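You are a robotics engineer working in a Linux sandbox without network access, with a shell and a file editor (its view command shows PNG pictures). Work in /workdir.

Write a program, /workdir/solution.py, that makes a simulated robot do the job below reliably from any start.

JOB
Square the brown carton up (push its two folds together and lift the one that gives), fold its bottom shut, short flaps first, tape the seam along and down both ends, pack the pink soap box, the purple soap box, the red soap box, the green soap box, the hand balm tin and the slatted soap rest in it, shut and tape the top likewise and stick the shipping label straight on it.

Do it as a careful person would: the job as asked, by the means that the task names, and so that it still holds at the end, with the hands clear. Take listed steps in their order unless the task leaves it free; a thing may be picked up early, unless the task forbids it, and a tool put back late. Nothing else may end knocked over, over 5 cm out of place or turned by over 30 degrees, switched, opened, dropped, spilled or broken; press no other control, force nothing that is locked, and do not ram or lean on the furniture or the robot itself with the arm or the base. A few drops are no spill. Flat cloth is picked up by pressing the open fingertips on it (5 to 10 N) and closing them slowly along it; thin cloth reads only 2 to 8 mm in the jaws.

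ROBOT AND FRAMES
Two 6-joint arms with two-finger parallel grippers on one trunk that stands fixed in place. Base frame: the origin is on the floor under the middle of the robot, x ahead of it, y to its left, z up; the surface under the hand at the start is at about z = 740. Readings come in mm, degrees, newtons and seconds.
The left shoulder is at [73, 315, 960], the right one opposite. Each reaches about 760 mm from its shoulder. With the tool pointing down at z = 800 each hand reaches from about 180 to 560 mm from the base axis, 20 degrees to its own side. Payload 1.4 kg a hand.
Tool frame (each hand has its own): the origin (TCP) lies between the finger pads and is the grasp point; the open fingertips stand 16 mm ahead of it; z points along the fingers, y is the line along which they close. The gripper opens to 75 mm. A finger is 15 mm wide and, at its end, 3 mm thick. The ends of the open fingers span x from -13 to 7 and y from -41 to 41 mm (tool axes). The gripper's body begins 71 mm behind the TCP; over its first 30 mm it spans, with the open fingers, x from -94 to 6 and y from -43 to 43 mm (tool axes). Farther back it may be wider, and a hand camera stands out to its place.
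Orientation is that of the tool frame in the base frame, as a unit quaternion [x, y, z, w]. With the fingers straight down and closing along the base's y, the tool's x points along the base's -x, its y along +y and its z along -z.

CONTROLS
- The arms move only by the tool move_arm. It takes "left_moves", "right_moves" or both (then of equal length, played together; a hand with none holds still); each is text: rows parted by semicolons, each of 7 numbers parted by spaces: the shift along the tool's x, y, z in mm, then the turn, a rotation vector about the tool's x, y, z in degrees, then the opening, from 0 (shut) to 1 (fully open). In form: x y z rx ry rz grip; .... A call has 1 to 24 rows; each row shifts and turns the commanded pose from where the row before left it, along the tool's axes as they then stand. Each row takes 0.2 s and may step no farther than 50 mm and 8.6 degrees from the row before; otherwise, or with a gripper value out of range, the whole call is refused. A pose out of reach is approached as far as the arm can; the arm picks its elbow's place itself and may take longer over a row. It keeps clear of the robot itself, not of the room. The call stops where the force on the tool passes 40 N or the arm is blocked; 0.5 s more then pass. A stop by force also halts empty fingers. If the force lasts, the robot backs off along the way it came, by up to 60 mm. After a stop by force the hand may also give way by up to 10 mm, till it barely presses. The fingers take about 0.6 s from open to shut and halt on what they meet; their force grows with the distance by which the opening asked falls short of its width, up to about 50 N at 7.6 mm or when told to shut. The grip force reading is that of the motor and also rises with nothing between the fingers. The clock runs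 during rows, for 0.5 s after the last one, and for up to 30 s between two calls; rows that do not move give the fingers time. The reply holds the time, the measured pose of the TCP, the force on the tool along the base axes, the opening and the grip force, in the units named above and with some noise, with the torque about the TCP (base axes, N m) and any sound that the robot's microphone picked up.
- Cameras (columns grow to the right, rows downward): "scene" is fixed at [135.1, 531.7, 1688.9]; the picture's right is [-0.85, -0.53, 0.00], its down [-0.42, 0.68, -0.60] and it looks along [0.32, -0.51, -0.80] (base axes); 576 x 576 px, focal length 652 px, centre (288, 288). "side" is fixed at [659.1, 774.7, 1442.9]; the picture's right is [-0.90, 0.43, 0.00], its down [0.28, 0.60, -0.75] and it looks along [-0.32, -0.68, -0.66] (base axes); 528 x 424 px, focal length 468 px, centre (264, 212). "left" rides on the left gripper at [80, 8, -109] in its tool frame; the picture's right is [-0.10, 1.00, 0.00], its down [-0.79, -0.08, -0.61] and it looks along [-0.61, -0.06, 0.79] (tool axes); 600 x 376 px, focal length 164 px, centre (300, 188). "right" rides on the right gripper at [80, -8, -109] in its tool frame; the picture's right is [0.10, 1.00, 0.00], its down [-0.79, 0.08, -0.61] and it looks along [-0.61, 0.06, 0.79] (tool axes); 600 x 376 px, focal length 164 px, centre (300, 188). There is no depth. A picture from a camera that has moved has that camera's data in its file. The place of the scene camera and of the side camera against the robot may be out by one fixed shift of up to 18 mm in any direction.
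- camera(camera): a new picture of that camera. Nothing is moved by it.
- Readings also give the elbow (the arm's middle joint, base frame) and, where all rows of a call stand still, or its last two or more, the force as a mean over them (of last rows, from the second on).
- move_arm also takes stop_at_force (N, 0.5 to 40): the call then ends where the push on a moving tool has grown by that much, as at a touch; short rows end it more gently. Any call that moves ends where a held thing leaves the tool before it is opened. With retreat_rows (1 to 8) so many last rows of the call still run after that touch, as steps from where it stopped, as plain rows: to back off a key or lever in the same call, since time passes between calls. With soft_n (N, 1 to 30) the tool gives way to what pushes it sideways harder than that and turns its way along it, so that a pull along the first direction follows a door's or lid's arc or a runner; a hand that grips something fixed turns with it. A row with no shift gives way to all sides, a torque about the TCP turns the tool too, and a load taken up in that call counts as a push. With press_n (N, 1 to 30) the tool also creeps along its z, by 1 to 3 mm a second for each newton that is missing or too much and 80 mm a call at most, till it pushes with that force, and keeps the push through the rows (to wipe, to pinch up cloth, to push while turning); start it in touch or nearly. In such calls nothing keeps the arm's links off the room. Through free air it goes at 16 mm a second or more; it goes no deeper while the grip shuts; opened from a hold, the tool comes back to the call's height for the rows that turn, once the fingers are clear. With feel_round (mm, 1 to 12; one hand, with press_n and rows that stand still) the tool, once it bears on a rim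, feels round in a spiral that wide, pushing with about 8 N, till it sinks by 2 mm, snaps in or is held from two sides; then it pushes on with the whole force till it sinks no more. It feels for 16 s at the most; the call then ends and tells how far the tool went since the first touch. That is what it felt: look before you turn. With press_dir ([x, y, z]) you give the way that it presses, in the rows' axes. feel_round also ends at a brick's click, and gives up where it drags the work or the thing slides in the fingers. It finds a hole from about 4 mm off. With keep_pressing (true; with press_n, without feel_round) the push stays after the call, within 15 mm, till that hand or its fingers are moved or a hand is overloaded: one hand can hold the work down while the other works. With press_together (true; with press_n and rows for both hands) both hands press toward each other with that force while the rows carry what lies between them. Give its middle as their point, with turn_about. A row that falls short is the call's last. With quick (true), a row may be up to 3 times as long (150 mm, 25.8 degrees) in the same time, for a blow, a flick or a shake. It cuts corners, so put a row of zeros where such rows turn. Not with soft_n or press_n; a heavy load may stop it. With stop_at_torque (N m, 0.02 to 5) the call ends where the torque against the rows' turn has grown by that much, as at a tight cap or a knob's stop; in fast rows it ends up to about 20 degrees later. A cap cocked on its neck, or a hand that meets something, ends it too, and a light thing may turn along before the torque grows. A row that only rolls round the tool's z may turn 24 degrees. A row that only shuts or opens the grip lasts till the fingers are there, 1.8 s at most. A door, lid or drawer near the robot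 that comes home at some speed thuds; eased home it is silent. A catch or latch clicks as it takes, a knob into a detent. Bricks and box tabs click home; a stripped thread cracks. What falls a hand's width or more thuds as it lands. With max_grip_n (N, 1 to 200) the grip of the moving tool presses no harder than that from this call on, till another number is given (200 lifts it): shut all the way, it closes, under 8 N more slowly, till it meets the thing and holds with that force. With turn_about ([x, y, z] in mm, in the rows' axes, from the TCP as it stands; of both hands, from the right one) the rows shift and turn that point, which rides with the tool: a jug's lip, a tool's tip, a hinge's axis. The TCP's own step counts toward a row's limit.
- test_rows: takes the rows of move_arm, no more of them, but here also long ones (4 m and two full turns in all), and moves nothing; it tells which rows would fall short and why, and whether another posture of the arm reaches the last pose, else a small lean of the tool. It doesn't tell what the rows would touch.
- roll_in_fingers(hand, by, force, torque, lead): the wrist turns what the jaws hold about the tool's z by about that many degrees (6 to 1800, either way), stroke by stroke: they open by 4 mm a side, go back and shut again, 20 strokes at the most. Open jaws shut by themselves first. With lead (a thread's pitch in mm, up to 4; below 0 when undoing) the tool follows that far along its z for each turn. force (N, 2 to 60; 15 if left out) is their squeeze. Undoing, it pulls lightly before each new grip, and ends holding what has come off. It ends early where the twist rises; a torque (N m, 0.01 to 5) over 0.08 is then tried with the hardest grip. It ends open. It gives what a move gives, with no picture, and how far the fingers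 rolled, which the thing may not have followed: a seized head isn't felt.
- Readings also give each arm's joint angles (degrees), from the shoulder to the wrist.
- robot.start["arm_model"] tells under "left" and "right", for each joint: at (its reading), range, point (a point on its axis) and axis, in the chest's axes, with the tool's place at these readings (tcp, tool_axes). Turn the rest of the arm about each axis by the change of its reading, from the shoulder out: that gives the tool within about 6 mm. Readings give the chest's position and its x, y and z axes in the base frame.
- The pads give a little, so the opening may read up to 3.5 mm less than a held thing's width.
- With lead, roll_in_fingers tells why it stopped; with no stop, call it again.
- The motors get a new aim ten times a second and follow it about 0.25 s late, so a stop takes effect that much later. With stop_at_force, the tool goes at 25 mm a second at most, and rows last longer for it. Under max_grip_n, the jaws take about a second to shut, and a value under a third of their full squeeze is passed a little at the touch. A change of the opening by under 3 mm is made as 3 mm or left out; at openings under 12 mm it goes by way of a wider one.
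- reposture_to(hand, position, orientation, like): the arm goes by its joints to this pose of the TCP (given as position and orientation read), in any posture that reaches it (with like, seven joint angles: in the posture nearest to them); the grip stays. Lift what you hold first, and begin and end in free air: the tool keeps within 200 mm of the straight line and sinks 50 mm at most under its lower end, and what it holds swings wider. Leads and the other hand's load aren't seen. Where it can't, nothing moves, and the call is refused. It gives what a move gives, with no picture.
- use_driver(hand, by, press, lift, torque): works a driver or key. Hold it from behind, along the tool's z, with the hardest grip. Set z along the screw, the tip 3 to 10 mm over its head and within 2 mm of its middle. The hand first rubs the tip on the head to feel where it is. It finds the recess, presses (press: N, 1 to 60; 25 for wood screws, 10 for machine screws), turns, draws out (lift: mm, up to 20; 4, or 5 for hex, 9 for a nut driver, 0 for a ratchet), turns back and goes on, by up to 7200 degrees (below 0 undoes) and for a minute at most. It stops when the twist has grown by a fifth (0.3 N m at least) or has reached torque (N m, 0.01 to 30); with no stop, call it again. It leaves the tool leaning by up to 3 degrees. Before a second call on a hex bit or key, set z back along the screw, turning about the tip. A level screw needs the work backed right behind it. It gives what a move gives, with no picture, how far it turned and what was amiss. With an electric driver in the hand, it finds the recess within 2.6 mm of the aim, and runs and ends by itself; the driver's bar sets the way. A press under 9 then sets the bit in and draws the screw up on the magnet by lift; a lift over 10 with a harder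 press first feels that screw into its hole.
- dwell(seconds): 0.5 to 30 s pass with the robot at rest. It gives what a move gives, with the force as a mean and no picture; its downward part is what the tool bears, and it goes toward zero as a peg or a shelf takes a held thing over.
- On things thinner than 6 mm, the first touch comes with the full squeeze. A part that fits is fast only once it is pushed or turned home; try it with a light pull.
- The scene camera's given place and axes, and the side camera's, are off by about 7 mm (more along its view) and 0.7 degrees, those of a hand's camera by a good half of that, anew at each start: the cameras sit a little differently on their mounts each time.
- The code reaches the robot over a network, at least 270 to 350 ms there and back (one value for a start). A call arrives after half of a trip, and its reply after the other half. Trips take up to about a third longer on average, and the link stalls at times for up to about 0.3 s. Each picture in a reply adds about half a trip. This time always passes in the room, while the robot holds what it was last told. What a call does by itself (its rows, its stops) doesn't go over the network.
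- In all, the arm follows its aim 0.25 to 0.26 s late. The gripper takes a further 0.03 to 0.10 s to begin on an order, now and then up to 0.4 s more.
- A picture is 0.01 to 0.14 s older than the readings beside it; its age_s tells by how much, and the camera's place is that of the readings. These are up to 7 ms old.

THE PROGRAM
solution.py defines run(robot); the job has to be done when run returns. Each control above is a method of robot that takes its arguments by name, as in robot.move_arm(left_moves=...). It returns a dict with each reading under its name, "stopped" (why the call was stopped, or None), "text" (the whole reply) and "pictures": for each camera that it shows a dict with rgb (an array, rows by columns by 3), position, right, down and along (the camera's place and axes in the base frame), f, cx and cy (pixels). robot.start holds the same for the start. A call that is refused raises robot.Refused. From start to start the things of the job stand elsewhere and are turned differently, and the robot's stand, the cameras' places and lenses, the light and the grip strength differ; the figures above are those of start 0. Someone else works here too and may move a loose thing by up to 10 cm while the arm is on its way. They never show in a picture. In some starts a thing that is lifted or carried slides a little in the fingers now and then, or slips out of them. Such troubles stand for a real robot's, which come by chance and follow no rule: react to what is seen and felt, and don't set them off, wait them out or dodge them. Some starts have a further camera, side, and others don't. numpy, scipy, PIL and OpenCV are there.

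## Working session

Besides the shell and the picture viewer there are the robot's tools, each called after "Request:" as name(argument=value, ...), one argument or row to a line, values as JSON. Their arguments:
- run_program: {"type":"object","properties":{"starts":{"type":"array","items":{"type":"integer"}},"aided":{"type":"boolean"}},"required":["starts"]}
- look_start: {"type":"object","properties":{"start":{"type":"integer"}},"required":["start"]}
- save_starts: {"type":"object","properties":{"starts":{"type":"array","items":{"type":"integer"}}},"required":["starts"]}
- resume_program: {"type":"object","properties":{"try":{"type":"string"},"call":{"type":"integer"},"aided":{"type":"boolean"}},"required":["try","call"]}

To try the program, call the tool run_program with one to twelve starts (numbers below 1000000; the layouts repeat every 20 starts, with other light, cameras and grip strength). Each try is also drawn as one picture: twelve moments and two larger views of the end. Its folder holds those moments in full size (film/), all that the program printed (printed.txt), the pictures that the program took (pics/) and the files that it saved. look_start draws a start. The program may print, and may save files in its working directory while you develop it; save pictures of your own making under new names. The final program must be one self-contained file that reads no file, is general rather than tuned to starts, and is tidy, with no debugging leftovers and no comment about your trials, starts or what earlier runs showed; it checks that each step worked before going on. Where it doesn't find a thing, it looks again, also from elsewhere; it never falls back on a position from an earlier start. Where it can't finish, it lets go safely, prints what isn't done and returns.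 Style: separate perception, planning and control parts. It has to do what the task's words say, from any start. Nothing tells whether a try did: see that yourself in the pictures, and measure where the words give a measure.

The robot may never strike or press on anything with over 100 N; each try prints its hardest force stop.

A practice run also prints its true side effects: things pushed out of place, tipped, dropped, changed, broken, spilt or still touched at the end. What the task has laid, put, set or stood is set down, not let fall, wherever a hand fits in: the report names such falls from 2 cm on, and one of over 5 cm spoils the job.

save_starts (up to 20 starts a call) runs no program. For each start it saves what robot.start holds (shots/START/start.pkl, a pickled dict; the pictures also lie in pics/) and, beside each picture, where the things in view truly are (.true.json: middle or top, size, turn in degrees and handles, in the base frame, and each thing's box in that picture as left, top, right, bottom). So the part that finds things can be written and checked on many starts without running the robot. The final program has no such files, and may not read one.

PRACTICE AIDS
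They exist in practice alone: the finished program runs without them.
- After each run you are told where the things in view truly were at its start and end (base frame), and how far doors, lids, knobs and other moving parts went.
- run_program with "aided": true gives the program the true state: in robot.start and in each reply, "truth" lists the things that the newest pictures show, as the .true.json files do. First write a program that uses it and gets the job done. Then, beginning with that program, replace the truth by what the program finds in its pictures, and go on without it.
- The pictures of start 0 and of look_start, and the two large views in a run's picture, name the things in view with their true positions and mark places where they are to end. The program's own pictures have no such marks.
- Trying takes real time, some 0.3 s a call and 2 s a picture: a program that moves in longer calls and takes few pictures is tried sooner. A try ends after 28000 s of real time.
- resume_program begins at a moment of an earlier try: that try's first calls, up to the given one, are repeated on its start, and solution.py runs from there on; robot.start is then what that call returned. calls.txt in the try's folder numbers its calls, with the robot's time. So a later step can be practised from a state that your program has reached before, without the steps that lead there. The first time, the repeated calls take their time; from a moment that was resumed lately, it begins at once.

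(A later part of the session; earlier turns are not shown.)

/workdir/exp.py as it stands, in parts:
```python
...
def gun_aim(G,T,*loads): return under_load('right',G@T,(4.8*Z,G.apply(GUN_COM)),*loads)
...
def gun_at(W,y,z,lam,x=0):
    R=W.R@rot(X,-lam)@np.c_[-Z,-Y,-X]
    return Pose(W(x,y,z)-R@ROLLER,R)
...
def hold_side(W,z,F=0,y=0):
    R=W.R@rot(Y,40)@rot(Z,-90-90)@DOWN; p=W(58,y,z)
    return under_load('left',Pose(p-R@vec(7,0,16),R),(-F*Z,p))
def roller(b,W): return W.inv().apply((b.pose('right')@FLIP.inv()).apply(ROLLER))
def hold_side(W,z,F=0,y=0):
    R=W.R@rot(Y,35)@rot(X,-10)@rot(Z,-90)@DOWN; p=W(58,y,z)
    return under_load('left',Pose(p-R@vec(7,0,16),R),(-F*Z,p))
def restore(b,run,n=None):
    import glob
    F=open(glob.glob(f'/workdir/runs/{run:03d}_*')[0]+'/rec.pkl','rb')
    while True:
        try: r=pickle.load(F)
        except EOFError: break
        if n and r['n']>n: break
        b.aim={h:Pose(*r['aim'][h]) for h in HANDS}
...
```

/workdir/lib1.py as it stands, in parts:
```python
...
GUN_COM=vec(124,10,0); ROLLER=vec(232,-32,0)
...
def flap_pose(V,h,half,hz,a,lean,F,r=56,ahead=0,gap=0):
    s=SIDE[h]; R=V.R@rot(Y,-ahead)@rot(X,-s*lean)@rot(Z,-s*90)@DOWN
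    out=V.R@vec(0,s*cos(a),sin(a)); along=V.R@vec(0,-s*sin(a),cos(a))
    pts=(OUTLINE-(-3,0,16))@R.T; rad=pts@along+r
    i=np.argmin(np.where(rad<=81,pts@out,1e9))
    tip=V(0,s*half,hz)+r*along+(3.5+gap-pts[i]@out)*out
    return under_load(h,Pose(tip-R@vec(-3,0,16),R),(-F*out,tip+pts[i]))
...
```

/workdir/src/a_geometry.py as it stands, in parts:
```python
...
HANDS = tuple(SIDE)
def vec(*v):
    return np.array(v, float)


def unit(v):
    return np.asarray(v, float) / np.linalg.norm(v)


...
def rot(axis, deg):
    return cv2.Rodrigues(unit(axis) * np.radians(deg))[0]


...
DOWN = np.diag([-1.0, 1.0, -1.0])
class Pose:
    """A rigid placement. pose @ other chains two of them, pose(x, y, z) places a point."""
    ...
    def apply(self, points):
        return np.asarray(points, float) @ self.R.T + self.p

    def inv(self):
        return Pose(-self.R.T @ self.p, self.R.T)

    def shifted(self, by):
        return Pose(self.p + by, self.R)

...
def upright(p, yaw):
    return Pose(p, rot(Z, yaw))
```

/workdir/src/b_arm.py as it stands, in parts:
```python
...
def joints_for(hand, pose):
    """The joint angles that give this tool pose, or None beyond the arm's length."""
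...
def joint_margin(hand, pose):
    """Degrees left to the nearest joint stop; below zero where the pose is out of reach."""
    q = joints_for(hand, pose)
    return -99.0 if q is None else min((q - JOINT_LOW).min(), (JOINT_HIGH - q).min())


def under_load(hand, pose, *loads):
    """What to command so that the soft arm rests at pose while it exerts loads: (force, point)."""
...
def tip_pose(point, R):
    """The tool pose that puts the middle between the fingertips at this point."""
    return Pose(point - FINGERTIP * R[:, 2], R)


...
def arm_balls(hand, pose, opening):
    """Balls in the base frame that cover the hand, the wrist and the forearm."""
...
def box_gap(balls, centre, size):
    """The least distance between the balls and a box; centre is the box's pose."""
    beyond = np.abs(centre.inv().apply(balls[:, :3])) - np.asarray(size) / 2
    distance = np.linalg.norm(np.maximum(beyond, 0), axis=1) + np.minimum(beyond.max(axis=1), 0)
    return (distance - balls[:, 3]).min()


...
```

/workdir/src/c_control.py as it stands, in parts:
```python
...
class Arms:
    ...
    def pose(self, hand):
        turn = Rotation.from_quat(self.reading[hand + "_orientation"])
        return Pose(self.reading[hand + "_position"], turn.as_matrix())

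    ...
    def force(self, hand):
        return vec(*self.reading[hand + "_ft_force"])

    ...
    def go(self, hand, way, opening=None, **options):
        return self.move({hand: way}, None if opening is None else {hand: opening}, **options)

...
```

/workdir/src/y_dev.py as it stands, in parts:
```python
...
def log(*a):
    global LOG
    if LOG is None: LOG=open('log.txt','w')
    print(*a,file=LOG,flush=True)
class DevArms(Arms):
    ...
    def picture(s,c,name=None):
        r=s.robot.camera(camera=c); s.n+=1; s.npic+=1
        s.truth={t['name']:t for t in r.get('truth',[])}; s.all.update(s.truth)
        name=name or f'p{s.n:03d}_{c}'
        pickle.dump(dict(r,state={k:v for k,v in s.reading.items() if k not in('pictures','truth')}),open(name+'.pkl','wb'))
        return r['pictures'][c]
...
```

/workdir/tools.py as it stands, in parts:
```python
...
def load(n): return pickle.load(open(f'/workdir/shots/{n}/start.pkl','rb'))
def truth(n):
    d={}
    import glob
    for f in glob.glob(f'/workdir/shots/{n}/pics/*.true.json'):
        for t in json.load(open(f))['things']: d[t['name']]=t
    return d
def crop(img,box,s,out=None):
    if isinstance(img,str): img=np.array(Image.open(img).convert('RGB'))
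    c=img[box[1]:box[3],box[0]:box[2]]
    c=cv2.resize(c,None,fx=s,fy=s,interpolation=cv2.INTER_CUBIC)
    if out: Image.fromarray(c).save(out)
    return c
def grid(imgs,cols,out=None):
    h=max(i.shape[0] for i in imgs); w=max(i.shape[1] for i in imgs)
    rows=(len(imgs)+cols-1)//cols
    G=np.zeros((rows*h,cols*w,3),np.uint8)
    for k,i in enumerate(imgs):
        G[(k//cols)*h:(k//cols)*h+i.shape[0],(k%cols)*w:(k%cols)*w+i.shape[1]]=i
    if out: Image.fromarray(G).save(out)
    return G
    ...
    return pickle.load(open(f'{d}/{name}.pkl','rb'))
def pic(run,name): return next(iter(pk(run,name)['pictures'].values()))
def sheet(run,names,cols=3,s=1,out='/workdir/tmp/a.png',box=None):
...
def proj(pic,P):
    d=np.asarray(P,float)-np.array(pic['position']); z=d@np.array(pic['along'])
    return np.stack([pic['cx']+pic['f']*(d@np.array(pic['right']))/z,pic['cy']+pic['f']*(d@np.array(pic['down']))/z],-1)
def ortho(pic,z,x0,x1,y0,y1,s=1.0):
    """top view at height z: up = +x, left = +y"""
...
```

View /workdir/tmp/a.png

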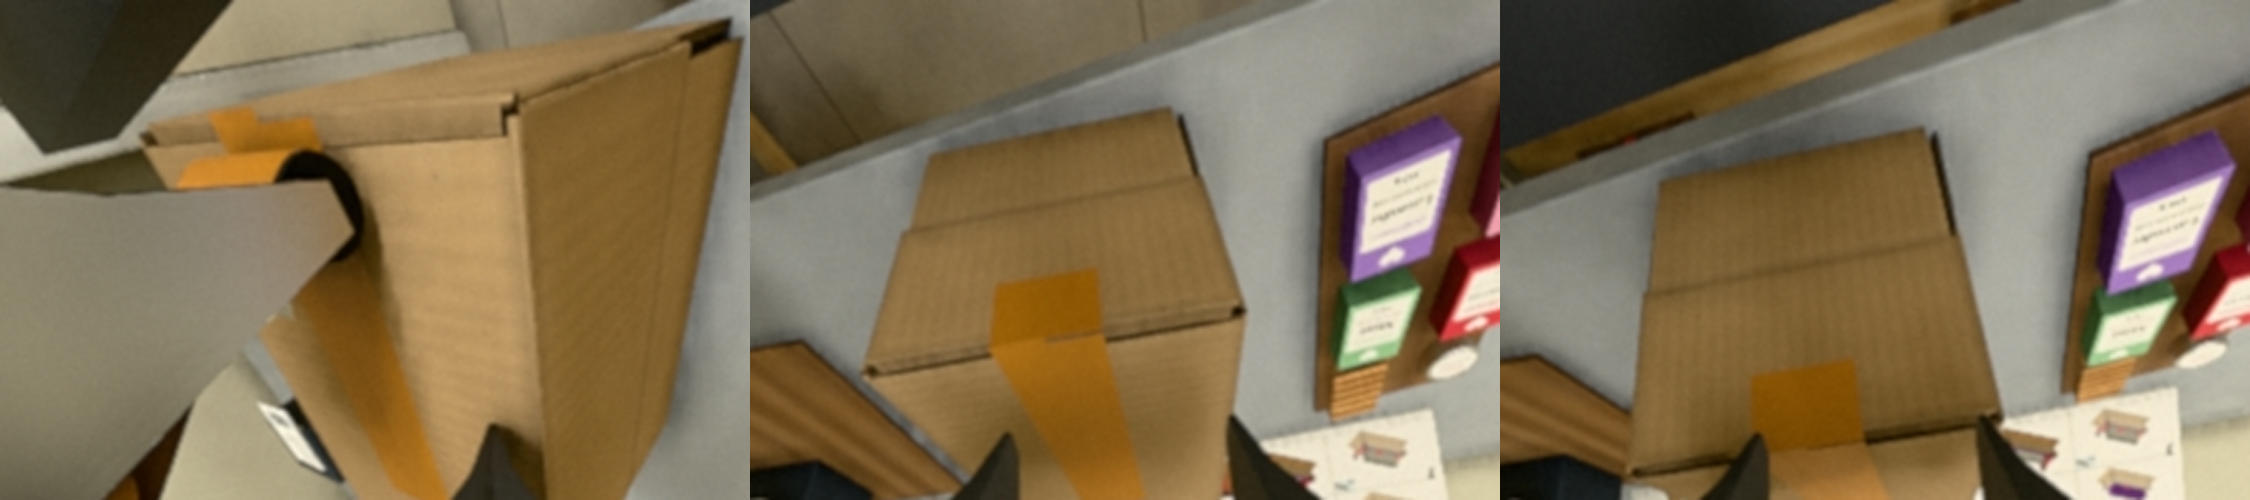

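```bash
cd /workdir; cat >> lib1.py <<'E'
def gun_true(b,W):
    t=b.all.get('red tape gun')
    if not t: return ''
    G=b.pose('right')@FLIP.inv(); h=vec(*t['handles'][0]); d=vec(*t['centre'])-h
    R=Rotation.align_vectors([unit(d),G.R[:,2]],[unit(vec(94.3,17.2,0)),Z],weights=[100,1])[0].as_matrix()
    L=W.inv()@Pose(h,R); Lr=W.inv()@G
    lam=lambda L:np.degrees(np.arctan2(-L.R[1,0],-L.R[2,0]))
    return f"true roller {L.apply(ROLLER)} blade {L(205,-5,0)[1:]} roll {L(125,21,0)[1:]} lam {lam(L):.0f} (read {lam(Lr):.0f})"
E
cat > exp0.py <<'E'
def run(robot):
    b=DevArms(robot); b.verbose=False; restore(b,38,22); b.opening={'left':0,'right':0}
    W=upright((348,11,740),79.2); top=185
    def GA(y,z,lam,fy=0,fz=0):
        G=gun_at(W,y,z+7,lam); return gun_aim(G,FLIP,(W.R@vec(0,fy,fz),G.apply(ROLLER)))
    def st(n):
        b.picture('scene',n); log(n,'read',roller(b,W),'F',W.R.T@b.force('right'),gun_true(b,W),b.all.get('brown carton',{}).get('centre'))
    b.go('right',GA(60,top+14,35,1.5,-7),step=12); st('t6')
    b.go('right',GA(95,top+14,55,1.5,-7),step=12); st('t7')
    b.go('right',[GA(113,top+14,58,1.5,-3),GA(130,top+8,60,1,-1),GA(130,top-10,60,-1,-1.5)],step=8); st('t8')
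    for z in (25,50,85): b.go('right',GA(127.5,top-z,60,-4,-1.5),step=10); st(f'z{z}')
    for lam in (52,45,38,30,22):
        b.go('right',GA(127.5,top-85,lam,-3,-1),turn=4); st(f'l{lam}')
    b.go('right',GA(165,top-85,25,0,0),turn=4,step=10); st('tc')
    G=gun_at(W,170,top-55,20)
    b.go('right',[gun_aim(G,FLIP),gun_aim(gun_at(W,150,top-40,10,x=-200),FLIP)])
    b.go('left',[hold_side(W,top,y=30),hold_side(W,top+40,y=30)])
    b.go('left',tip_pose(W(20,110,top+50),W.R@rot(X,-25)@rot(Z,-90)@DOWN),75); b.picture('left','n1')
E
cat lib1.py exp0.py > exp.py; ./mk; python3 dry.py 38 22 | grep -v "read"
```

```text
min arm gap (91, 304.2) min joint margin (26, 308.4) time 308.4
```

Request:
resume_program(
  try="038_start3",
  call=179,
  aided=true,
)

```text
start 3: the program ran to its end; ended at 326 s after 28 calls; force stops 0; side effects: pk gun is still touched; picture: runs/040_start3/film.png
truly, at the start (base frame, mm): pink soap box middle [342.0, 325.0, 766.0], turned -79.0 degrees; brown carton inside top [344.0, 58.0, 823.0], turned -88.0 degrees; purple soap box middle [355.0, 236.0, 766.0], turned -81.0 degrees; red soap box middle [454.0, 340.0, 766.0], turned -83.0 degrees; green soap box middle [467.0, 251.0, 766.0], turned -85.0 degrees; hand balm tin middle [553.0, 356.0, 763.0], turned -82.0 degrees; slatted soap rest middle [581.0, 267.0, 760.0], turned 8.0 degrees; shipping label middle [521.0, -464.0, 826.0], turned -95.0 degrees; brown carton back bottom flap middle [302.0, -103.0, 751.0], turned to 0.0 degrees (shut 90.0, open 0.0); brown carton back wall middle [394.0, -100.0, 751.0], turned to 178.0 degrees (shut 90.0, open 0.0); brown carton front bottom flap middle [297.0, 57.0, 742.0], turned to 0.0 degrees (shut 90.0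, open 0.0); brown carton left bottom flap middle [300.0, 87.0, 748.0], turned to 0.0 degrees (shut 90.0, open 0.0); brown carton right wall middle [395.0, -130.0, 745.0], turned to 2.0 degrees (shut 90.0, open 0.0); order board middle [460.0, 296.0, 745.0], turned -82.0 degrees; brown carton left wall middle [388.0, 90.0, 748.0], turned to 2.0 degrees (shut 90.0, open 0.0); brown carton back top flap middle [485.0, -97.0, 751.0], turned to 0.0 degrees (shut 90.0, open 0.0)
truly, at the end (base frame, mm): brown carton middle [334.0, -72.0, 871.0], turned -9.0 degrees; pink soap box middle [342.0, 325.0, 766.0], turned -79.0 degrees; brown carton inside top [347.0, 9.0, 916.0], turned -9.0 degrees; purple soap box middle [355.0, 236.0, 766.0], turned -81.0 degrees; red soap box middle [454.0, 340.0, 766.0], turned -83.0 degrees; green soap box middle [467.0, 251.0, 766.0], turned -85.0 degrees; hand balm tin middle [553.0, 356.0, 763.0], turned -82.0 degrees; slatted soap rest middle [581.0, 267.0, 760.0], turned 8.0 degrees; shipping label middle [521.0, -464.0, 826.0], turned -95.0 degrees; red tape gun middle [195.0, -161.0, 1015.0], turned -6.0 degrees; brown carton left bottom flap middle [279.0, 19.0, 918.0], turned to 90.4 degrees (shut 90.0, open 0.0); brown carton left wall middle [239.0, 27.0, 871.0], turned to 88.7 degrees (shut 90.0, open 0.0); brown carton back bottom flap middle [357.0, 49.0, 922.0], turned to 90.3 degrees (shut 90.0, open 0.0); brown carton front bottom flap middle [341.0, -32.0, 922.0], turned to 90.3 degrees (shut 90.0, open 0.0); brown carton back wall middle [364.0, 89.0, 871.0], turned to 91.3 degrees (shut 90.0, open 0.0); brown carton right bottom flap middle [419.0, -2.0, 918.0], turned to 90.5 degrees (shut 90.0, open 0.0)
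truly, parts that move: brown carton back bottom flap turns from 90 (shut) to 0 (open) degrees: 0 at the start, 0 to 90.4 on the way, 90.3 at the end; brown carton back wall turns from 90 (shut) to 0 (open) degrees: 178 at the start, 91.3 to 178 on the way, 91.3 at the end; brown carton front bottom flap turns from 90 (shut) to 0 (open) degrees: 0 at the start, 0 to 90.4 on the way, 90.3 at the end; brown carton left bottom flap turns from 90 (shut) to 0 (open) degrees: 0 at the start, 0 to 90.9 on the way, 90.4 at the end; brown carton right wall turns from 90 (shut) to 0 (open) degrees: 2 at the start, 2 to 2 on the way, 2 at the end; brown carton left wall turns from 90 (shut) to 0 (open) degrees: 2 at the start, 2 to 88.7 on the way, 88.7 at the end; brown carton back top flap turns from 90 (shut) to 0 (open) degrees: 0 at the start, 0 to 0 on the way, 0 at the end; brown carton right bottom flap turns from 90 (shut) to 0 (open) degrees: 90 at the start, 90 to 91 on the way, 90.5 at the end
```

```bash
cd /workdir; ./lg;  python3 -c "
from tools import *
a=crop(pic(40,'z85')['rgb'],(0,50,300,330),2); b=crop(pic(40,'n1')['rgb'],(150,0,450,200),2.5)
grid([a,b],3,'tmp/a.png')"
```

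```text
/workdir/runs/040_start3
 TEXT[1] ['heard: rip, rip']
t6 read [ 8.9 62.1 209.7] F [ 1.2 -1. 4.2] true roller [ 0.5 44.6 199.2] blade [ 39.5 237.1] roll [ 67.4 316.4] lam 37 (read 35) [331.0, -70.0, 871.0]
 TEXT[3] ['heard: rip']
t7 read [ 3.4 98.5 201.5] F [-0.3 -0.5 4.3] true roller [ -1.2 76.7 198.5] blade [ 85. 235.8] roll [138.6 300.7] lam 58 (read 53) [331.0, -70.0, 871.0]
 TEXT[5] ["right hand out of reach, approached as far as the arm can: row 1 (row 1: the arm would meet the robot's body; short by 7.0 mm and 2.0 degrees)"]
t8 read [ 3.1 98.7 201.4] F [ 0.2 -1. 3.3] true roller [ -1.4 76.7 198.5] blade [ 85. 235.8] roll [138.6 300.7] lam 58 (read 53) [331.0, -70.0, 871.0]
 TEXT[7] ["right hand out of reach, approached as far as the arm can: row 1 (row 1: the arm would meet the robot's body; short by 9.0 mm and 2.0 degrees)"]
z25 read [ 3.1 98.7 201.4] F [0.2 0.4 2.4] true roller [ -1.4 76.7 198.5] blade [ 85. 235.8] roll [138.6 300.7] lam 58 (read 53) [331.0, -70.0, 871.0]
 TEXT[9] ["right hand out of reach, approached as far as the arm can: row 1 (row 1: the arm would meet the robot's body; short by 8.0 mm and 1.0 degrees)", 'heard: rip']
z50 read [ 3.2 99. 201.1] F [ 0. -1.1 2.7] true roller [ -1.6 77.3 197.9] blade [ 85.5 235.2] roll [138.8 300.2] lam 57 (read 53) [331.0, -70.0, 871.0]
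 TEXT[11] ["right hand out of reach, approached as far as the arm can: row 1 (row 1: the arm would meet the robot's body; short by 10.0 mm and 1.0 degrees)"]
z85 read [ 3.4 99.2 201. ] F [-0.2 -1. 3.2] true roller [ -1.7 77.3 197.9] blade [ 85.5 235.2] roll [138.8 300.2] lam 57 (read 53) [331.0, -70.0, 871.0]
 TEXT[13] ["right hand out of reach, approached as far as the arm can: row 1 (row 1: the arm would meet the robot's body; short by 27.0 mm and 1.0 degrees)"]
l52 read [ 3.7 99.4 201. ] F [-0.3 -0.2 3.3] true roller [ -1.7 77.3 197.9] blade [ 85.5 235.2] roll [138.8 300.2] lam 57 (read 53) [331.0, -70.0, 871.0]
 TEXT[15] ["right hand out of reach, approached as far as the arm can: row 1 (row 1: the arm would meet the robot's body; short by 32.0 mm and 2.0 degrees)", 'heard: rip']
l45 read [ 4.7 97.8 200.8] F [-0.4 -0.3 4.1] true roller [ 0.2 75.4 199.3] blade [ 84.1 236.5] roll [138.3 300.8] lam 58 (read 53) [331.0, -70.0, 871.0]
 TEXT[17] ['heard: rip']
l38 read [ 19.5 67.3 187.3] F [-0.9 3.2 17.3] true roller [ 12.5 39.4 198.2] blade [ 48.8 235. ] roll [104.3 298.1] lam 59 (read 52) [331.0, -70.0, 871.0]
l30 read [ 33. 56. 192.] F [-1.8 0.6 14.7] true roller [ 23.3 25.9 200.3] blade [ 31.1 237.7] roll [ 79.1 306.2] lam 53 (read 46) [331.0, -70.0, 871.0]
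l22 read [ 57.9 50.8 198. ] F [-4.5 2. 15.4] true roller [ 44.2 19.7 201.7] blade [ 19.2 239. ] roll [ 56.4 313. ] lam 45 (read 38) [332.0, -69.0, 871.0]
tc read [ 74.3 124.9 199.7] F [-0.3 -1.4 13.9] true roller [ 61.8 89.9 202.3] blade [ 87.3 239.1] roll [120.3 314. ] lam 42 (read 35) [331.0, -70.0, 871.0]
 TEXT[25] ['heard: snap']
```

View /workdir/tmp/a.png

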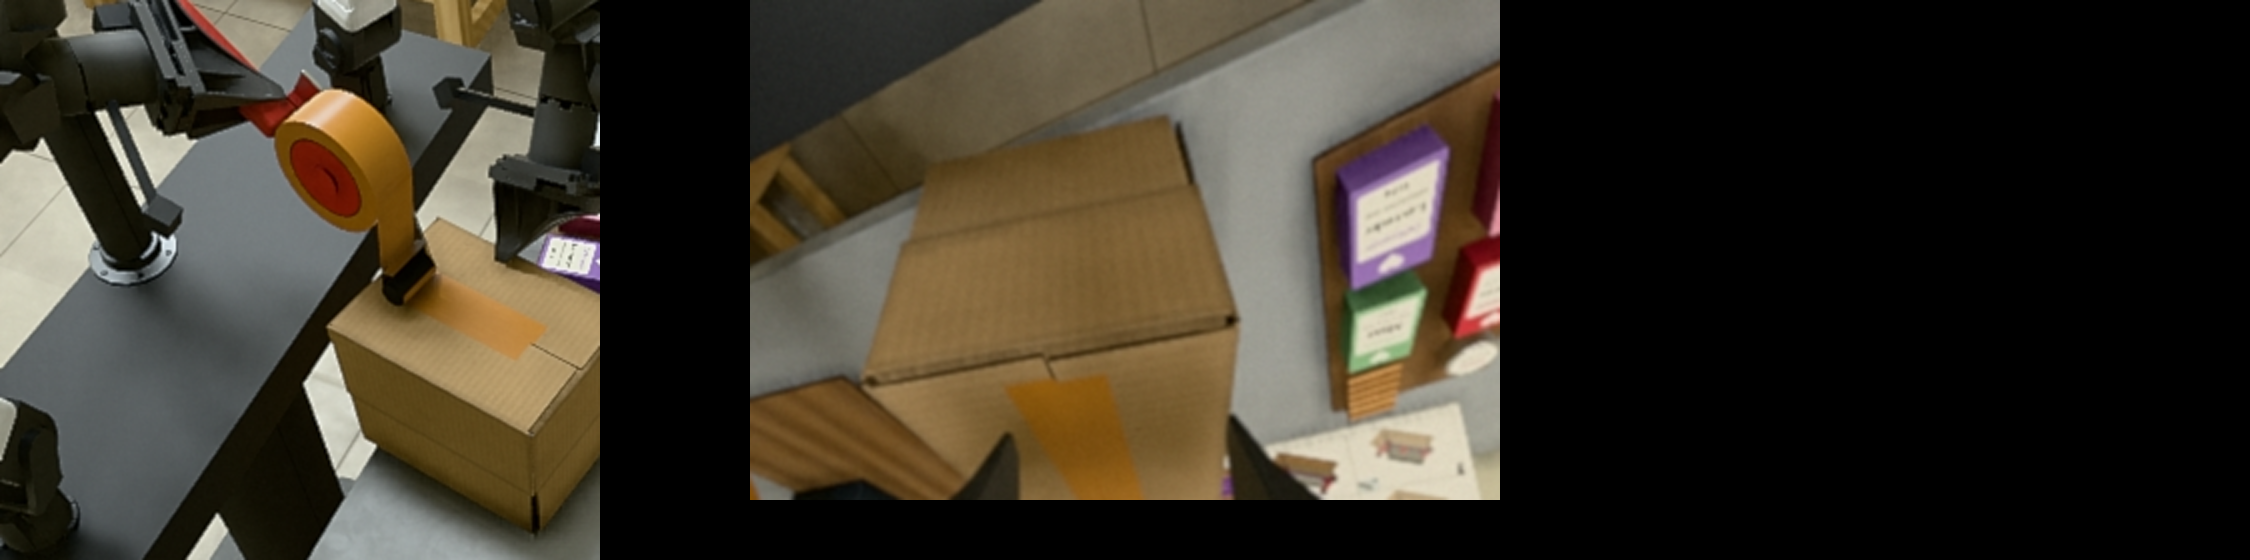

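```bash
cd /workdir
cat base.py; cat > tmp/g2.py <<'E'
exec(open('/workdir/base.py').read()); exec(open('/workdir/lib1.py').read())
res=[]
for gam in (15,25,35):
 for gx in (45,):
  T=Pose((gx,0,-4),rot(Y,-gam)@np.diag([1.,-1,-1]))
  for psi in (65,72,80,88,96):
   for xc in (350,370,390,410):
    for yc in (-60,-30,0,30,60):
     W=upright((xc,yc,740),psi); m=[];post=[];plat=[];span=[]
     for top in (185,108):
      for y,z,lam,fy,fz in ((-155,top-55,0,0,0),(-127,top-55,2,6,0),(-124,top+30,3,0,3),(0,top+14,25,1,-7),(120,top+14,45,1,-4),(128,top-20,47,-4,0),(128,top-80,47,-4,0),(160,top-70,20,0,0)):
        G=gun_at(W,y,z,lam); P=under_load('right',G@T,(4.8*Z,G.apply(GUN_COM)),(W.R@vec(0,fy,fz),G.apply(ROLLER)))
        m.append(min(joint_margin('right',P),joint_margin('right',G@T)))
        span.append(max(0,0) if joints_for('right',P) is None else joints_for('right',P)[2])
        B=np.vstack([arm_balls('right',P,24),np.c_[G.apply([(-50,0,0),(0,0,0),(60,0,0),(125,21,0),(160,-20,0),(200,-25,0)]),(17,17,30,62,32,30)]])
        post.append((np.hypot(B[:,0],B[:,1])-B[:,3]).min()-25); plat.append(box_gap(B,Pose((0,0,850)),(260,800,60)))
     res.append((round(min(min(m),min(post)/1.5,min(plat),min(span)-25)),gam,psi,xc,yc,'m',round(min(m)),'post',round(min(post)),'plat',round(min(plat)),'elbow',round(min(span))))
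res.sort(key=lambda r:-r[0])
for r in res[:25]: print(r)
print([r for r in res if r[1:5]==(25,80,350,0)])
E
python3 tmp/g2.py
```

```text
import sys; sys.path.insert(0,'/workdir')
for f in ('a_geometry','b_arm','c_control'): exec(open(f'/workdir/src/{f}.py').read())
np.set_printoptions(precision=1,suppress=True,linewidth=250)
(15, 15, 65, 410, -60, 'm', 15, 'post', 23, 'plat', 28, 'elbow', 72)
(12, 15, 72, 410, -30, 'm', 12, 'post', 33, 'plat', 31, 'elbow', 60)
(11, 15, 72, 390, -30, 'm', 12, 'post', 17, 'plat', 16, 'elbow', 68)
(11, 15, 72, 410, 0, 'm', 17, 'post', 17, 'plat', 31, 'elbow', 59)
(11, 15, 80, 390, 30, 'm', 15, 'post', 16, 'plat', 13, 'elbow', 49)
(9, 15, 72, 410, 60, 'm', 23, 'post', 14, 'plat', 31, 'elbow', 52)
(9, 15, 80, 410, 0, 'm', 9, 'post', 35, 'plat', 29, 'elbow', 39)
(9, 15, 80, 410, 30, 'm', 14, 'post', 33, 'plat', 29, 'elbow', 34)
(8, 15, 80, 390, 0, 'm', 8, 'post', 14, 'plat', 13, 'elbow', 52)
(7, 15, 65, 410, -30, 'm', 20, 'post', 10, 'plat', 28, 'elbow', 72)
(7, 15, 65, 410, 30, 'm', 26, 'post', 11, 'plat', 29, 'elbow', 68)
(7, 15, 72, 410, 30, 'm', 20, 'post', 10, 'plat', 31, 'elbow', 56)
(6, 15, 72, 410, -60, 'm', 6, 'post', 39, 'plat', 31, 'elbow', 60)
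(5, 15, 65, 410, 0, 'm', 23, 'post', 7, 'plat', 29, 'elbow', 70)
(5, 15, 72, 390, -60, 'm', 5, 'post', 19, 'plat', 16, 'elbow', 68)
(5, 25, 72, 390, -60, 'm', 14, 'post', 7, 'plat', 14, 'elbow', 46)
(5, 25, 72, 410, -60, 'm', 13, 'post', 22, 'plat', 26, 'elbow', 30)
(4, 15, 65, 390, -60, 'm', 15, 'post', 6, 'plat', 10, 'elbow', 78)
(4, 25, 65, 410, 0, 'm', 37, 'post', 6, 'plat', 23, 'elbow', 48)
(3, 25, 72, 410, -30, 'm', 20, 'post', 5, 'plat', 26, 'elbow', 29)
(2, 15, 80, 390, -30, 'm', 2, 'post', 21, 'plat', 13, 'elbow', 53)
(2, 15, 80, 410, -30, 'm', 2, 'post', 39, 'plat', 29, 'elbow', 40)
(1, 15, 80, 370, -30, 'm', 2, 'post', 3, 'plat', 1, 'elbow', 62)
(1, 15, 80, 390, 60, 'm', 17, 'post', 2, 'plat', 13, 'elbow', 43)
(1, 25, 80, 370, -60, 'm', 4, 'post', 10, 'plat', 1, 'elbow', 35)
[(-12, 25, 80, 350, 0, 'm', 17, 'post', -19, 'plat', -10, 'elbow', 46)]
```

```bash
cd /workdir; sed -i 's/for gam in (15,25,35)/for gam in (-8,0,8,15)/; s/for psi in (65,72,80,88,96)/for psi in (50,57,65,72,80)/; s/for xc in (350,370,390,410)/for xc in (390,410,430)/; s/res\[:25\]/res[:22]/' tmp/g2.py; python3 tmp/g2.py
```

```text
(22, 15, 50, 430, -60, 'm', 29, 'post', 32, 'plat', 42, 'elbow', 85)
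(21, 15, 57, 430, -60, 'm', 23, 'post', 31, 'plat', 36, 'elbow', 76)
(21, 15, 57, 430, -30, 'm', 26, 'post', 32, 'plat', 36, 'elbow', 76)
(20, 8, 50, 430, 30, 'm', 26, 'post', 30, 'plat', 42, 'elbow', 91)
(19, 8, 50, 430, 60, 'm', 30, 'post', 28, 'plat', 42, 'elbow', 88)
(19, 15, 65, 430, -30, 'm', 19, 'post', 30, 'plat', 34, 'elbow', 64)
(19, 15, 65, 430, 0, 'm', 22, 'post', 28, 'plat', 34, 'elbow', 63)
(19, 15, 72, 430, 30, 'm', 19, 'post', 31, 'plat', 35, 'elbow', 45)
(18, 8, 50, 430, -30, 'm', 18, 'post', 31, 'plat', 41, 'elbow', 94)
(18, 8, 50, 430, 0, 'm', 22, 'post', 27, 'plat', 41, 'elbow', 93)
(17, 15, 50, 430, 30, 'm', 40, 'post', 25, 'plat', 43, 'elbow', 81)
(16, 0, 50, 430, 60, 'm', 16, 'post', 34, 'plat', 23, 'elbow', 97)
(16, 8, 57, 430, 60, 'm', 23, 'post', 24, 'plat', 35, 'elbow', 80)
(16, 15, 50, 430, -30, 'm', 33, 'post', 24, 'plat', 43, 'elbow', 84)
(16, 15, 50, 430, 0, 'm', 36, 'post', 25, 'plat', 43, 'elbow', 83)
(16, 15, 50, 430, 60, 'm', 39, 'post', 24, 'plat', 44, 'elbow', 78)
(16, 15, 65, 430, 30, 'm', 25, 'post', 24, 'plat', 34, 'elbow', 60)
(16, 15, 72, 430, 0, 'm', 16, 'post', 36, 'plat', 35, 'elbow', 49)
(15, 8, 57, 430, 0, 'm', 15, 'post', 30, 'plat', 34, 'elbow', 85)
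(15, 8, 57, 430, 30, 'm', 19, 'post', 23, 'plat', 35, 'elbow', 83)
(15, 8, 65, 430, 60, 'm', 15, 'post', 25, 'plat', 32, 'elbow', 70)
(15, 15, 65, 410, -60, 'm', 15, 'post', 23, 'plat', 28, 'elbow', 72)
[]
```

```bash
cd /workdir; python3 - <<'E'
from tools import *
L=[]
for n in range(20):
    T=truth(n); c=T['brown carton']['centre']; s=load(n)
    print(n,c[:2],T['brown carton']['yaw'],'label',T.get('shipping label',{}).get('centre'),'gun',T.get('red tape gun',{}).get('handles'),T.get('red tape gun',{}).get('yaw'),'side' in s['pictures'],np.round(s['pictures']['scene']['position']))
    L.append((c[0],n))
L.sort()
ims=[]
for _,n in L[:6]:
    s=load(n); im=ortho(s['pictures']['scene'],740,120,800,-560,560,.55); cv2.putText(im,str(n),(50,20),0,.7,(255,0,0),2); ims.append(im)
grid(ims,3,'tmp/a.png')
E
```

```text
0 [391.0, 51.0] -97.0 label [484.0, -468.0, 826.0] gun None None True [ 135.  532. 1689.]
1 [395.0, 35.0] -87.0 label [536.0, -460.0, 826.0] gun None None True [ 696.  637. 1428.]
2 [372.0, 50.0] -90.0 label [428.0, -465.0, 826.0] gun None None True [ 442.  854. 1420.]Traceback (most recent call last):
  File "<stdin>", line 4, in <module>
KeyError: 'brown carton'
```

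View /workdir/tmp/a.png

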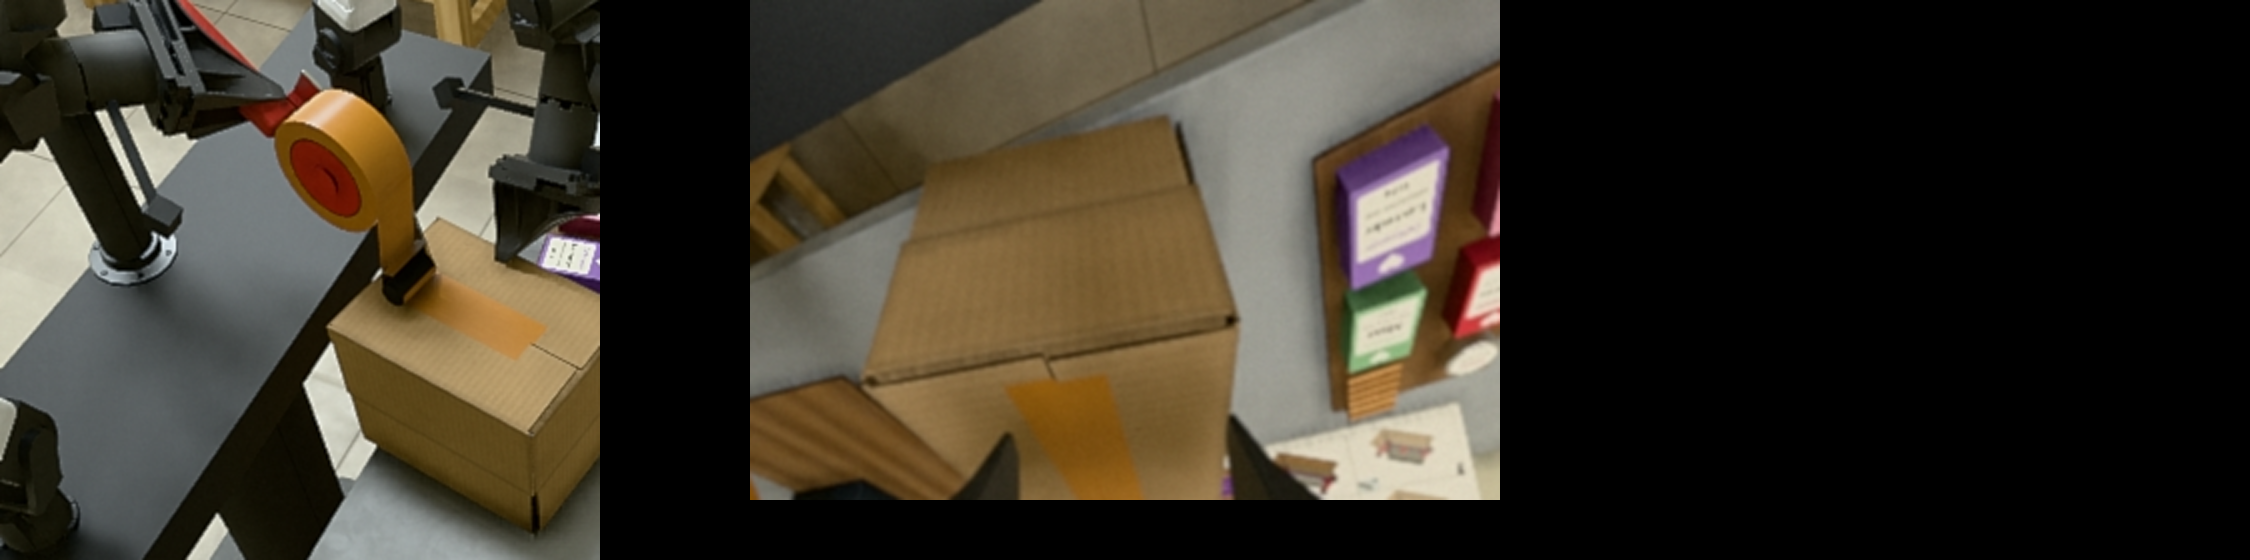

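```bash
cd /workdir; python3 - <<'E'
from tools import *
L=[]
for n in range(20):
    T=truth(n); c=T['brown carton inside']; s=load(n); c=(c.get('top') or c.get('centre'))
    print(n,c[:2],T['brown carton inside']['yaw'],'label',T.get('shipping label',{}).get('centre'),'side' in s['pictures'],np.round(s['pictures']['scene']['position']))
    L.append((c[0],n))
L.sort()
ims=[]
for _,n in L[:6]:
    s=load(n); im=ortho(s['pictures']['scene'],740,120,800,-560,560,.55); cv2.putText(im,str(n),(50,20),0,.7,(255,0,0),2); ims.append(im)
grid(ims,3,'tmp/b.png')
E
```

```text
0 [347.0, 57.0] -97.0 label [484.0, -468.0, 826.0] True [ 135.  532. 1689.]
1 [351.0, 33.0] -87.0 label [536.0, -460.0, 826.0] True [ 696.  637. 1428.]
2 [327.0, 50.0] -90.0 label [428.0, -465.0, 826.0] True [ 442.  854. 1420.]
3 [344.0, 58.0] -88.0 label [521.0, -464.0, 826.0] True [ 662. -541. 1664.]
4 [327.0, 150.0] -90.0 label [450.0, -354.0, 826.0] True [ 612. 1255. 1575.]
5 [327.0, 100.0] -90.0 label [440.0, -424.0, 826.0] True [  39.    4. 1472.]
6 [271.0, 63.0] -87.0 label [429.0, -464.0, 826.0] True [ 595.  409. 1648.]
7 [248.0, 32.0] -97.0 label [429.0, -467.0, 826.0] True [  -3. 1249. 1940.]
8 [349.0, -38.0] -89.0 label [544.0, -510.0, 826.0] True [ 757.  613. 1566.]
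9 [318.0, 50.0] -89.0 label [478.0, -448.0, 826.0] True [ 700.  653. 1375.]
10 [361.0, 22.0] -90.0 label [542.0, -474.0, 826.0] True [ 682.  675. 1344.]
11 [404.0, 129.0] -101.0 label [589.0, -420.0, 826.0] True [ 155.  629. 1646.]
12 [355.0, 50.0] -87.0 label [470.0, -470.0, 826.0] True [ 112.  608. 1656.]
13 [355.0, 64.0] -95.0 label [509.0, -478.0, 826.0] True [ 641.  513. 1612.]
14 [258.0, 8.0] -93.0 label [373.0, -521.0, 826.0] True [ 652.  587. 1577.]
15 [360.0, 62.0] -89.0 label [489.0, -464.0, 826.0] True [ 557. 1125. 1664.]
16 [271.0, 27.0] -93.0 label [374.0, -492.0, 826.0] True [ 641.  666. 1421.]
17 [244.0, 32.0] -96.0 label [399.0, -460.0, 826.0] True [  19.   -7. 1456.]
18 [346.0, 16.0] -89.0 label [503.0, -480.0, 826.0] True [ 511.  794. 1454.]
19 [345.0, 14.0] -82.0 label [496.0, -463.0, 826.0] True [ 533. 1040. 1711.]
```

View /workdir/tmp/b.png

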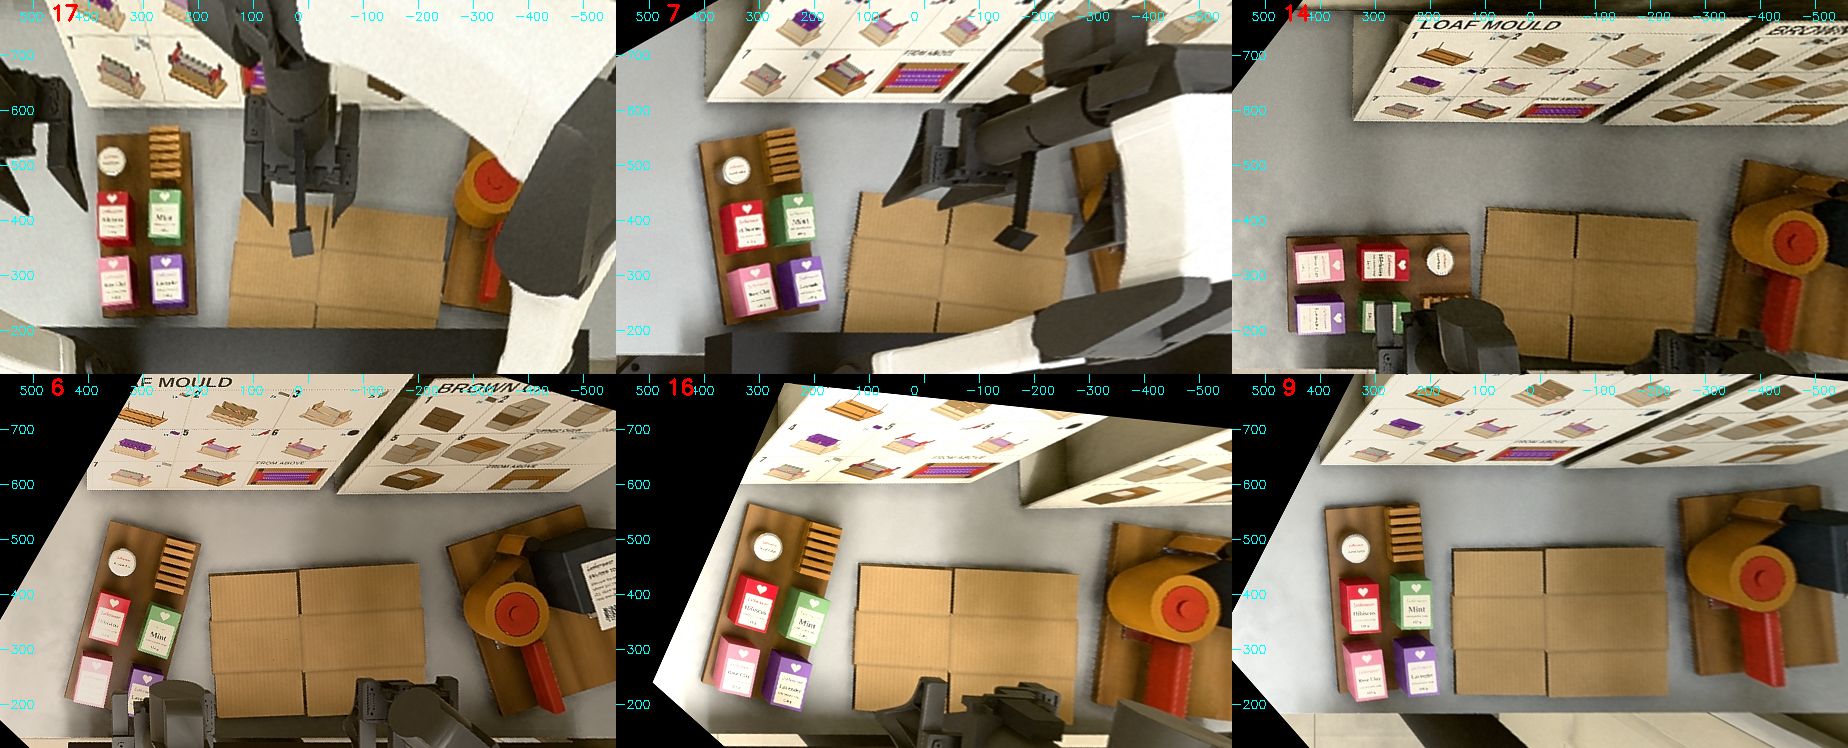

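```bash
cd /workdir
cat > tmp/g3.py <<'E'
exec(open('/workdir/base.py').read()); exec(open('/workdir/lib1.py').read())
def fold_m(V,half,hz,A,lean):
    out=[]
    for h in HANDS:
        best=[]
        for a in A:
            best.append(max((round(min(joint_margin(h,flap_pose(V,h,half,hz,a,lean(a),F,r=62,ahead=t,gap=g).shifted(Z*(15 if g else 0))) for F,g in (((0,0),(9,0)) if a else ((0,0),(0,30))))-abs(t)/10),t) for t in range(-30,31,10)))
        out.append(min(best))
    return out
for psi in (40,50,60):
  for xc in (380,410):
    for yc in (-60,0):
        W=upright((xc,yc,740),psi); V=W@upright((0,0,0),-90)
        s=[fold_m(W,111.7,hz,(0,30,60,90,125,155),lambda a:np.interp(a,(25,60,120,160),(12,30,30,14))) for hz in (177.5,100.5)]
        l=[fold_m(V,81.7,hz,(0,30,60,95),lambda a:np.interp(a,(30,65),(27,45))) for hz in (181.5,104.5)]
        print(psi,xc,yc,'short',s,'long',l)
E
python3 tmp/g3.py
```

```text
40 380 -60 short [[(15, 0), (-3, 20)], [(32, 0), (0, 10)]] long [[(-3, 30), (29, 10)], [(-1, 20), (34, 0)]]
40 380 0 short [[(16, 10), (5, 20)], [(33, 20), (8, 10)]] long [[(-11, 20), (31, 0)], [(-7, 10), (43, 30)]]
40 410 -60 short [[(14, 20), (-4, 20)], [(31, 20), (-1, 10)]] long [[(-5, 30), (31, 30)], [(-3, 20), (41, -30)]]
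40 410 0 short [[(18, 30), (4, 20)], [(35, 30), (6, 10)]] long [[(-14, 30), (32, 0)], [(-11, 20), (48, 10)]]
50 380 -60 short [[(17, -20), (-13, 20)], [(34, -20), (-9, 10)]] long [[(9, 30), (34, 30)], [(10, 20), (41, -30)]]
50 380 0 short [[(15, 0), (-5, 20)], [(33, 0), (-2, 10)]] long [[(1, 20), (33, 30)], [(4, 10), (45, -30)]]
50 410 -60 short [[(15, -20), (-14, 20)], [(32, -10), (-10, 10)]] long [[(7, 30), (38, 30)], [(8, 20), (46, 10)]]
50 410 0 short [[(15, 0), (-6, 20)], [(33, 0), (-4, 10)]] long [[(-2, 30), (36, 30)], [(0, 20), (51, -20)]]
60 380 -60 short [[(26, -30), (-22, 20)], [(44, -30), (-18, 10)]] long [[(21, 30), (40, 30)], [(22, 20), (43, 10)]]
60 380 0 short [[(20, -30), (-16, 30)], [(38, -30), (-11, 10)]] long [[(13, 20), (40, 30)], [(15, 10), (49, 10)]]
60 410 -60 short [[(24, -30), (-26, 30)], [(41, -30), (-23, 20)]] long [[(19, 30), (43, 30)], [(20, 20), (48, 10)]]
60 410 0 short [[(19, -30), (-18, 30)], [(36, -20), (-15, 20)]] long [[(11, 20), (43, 30)], [(13, 10), (51, 10)]]
```

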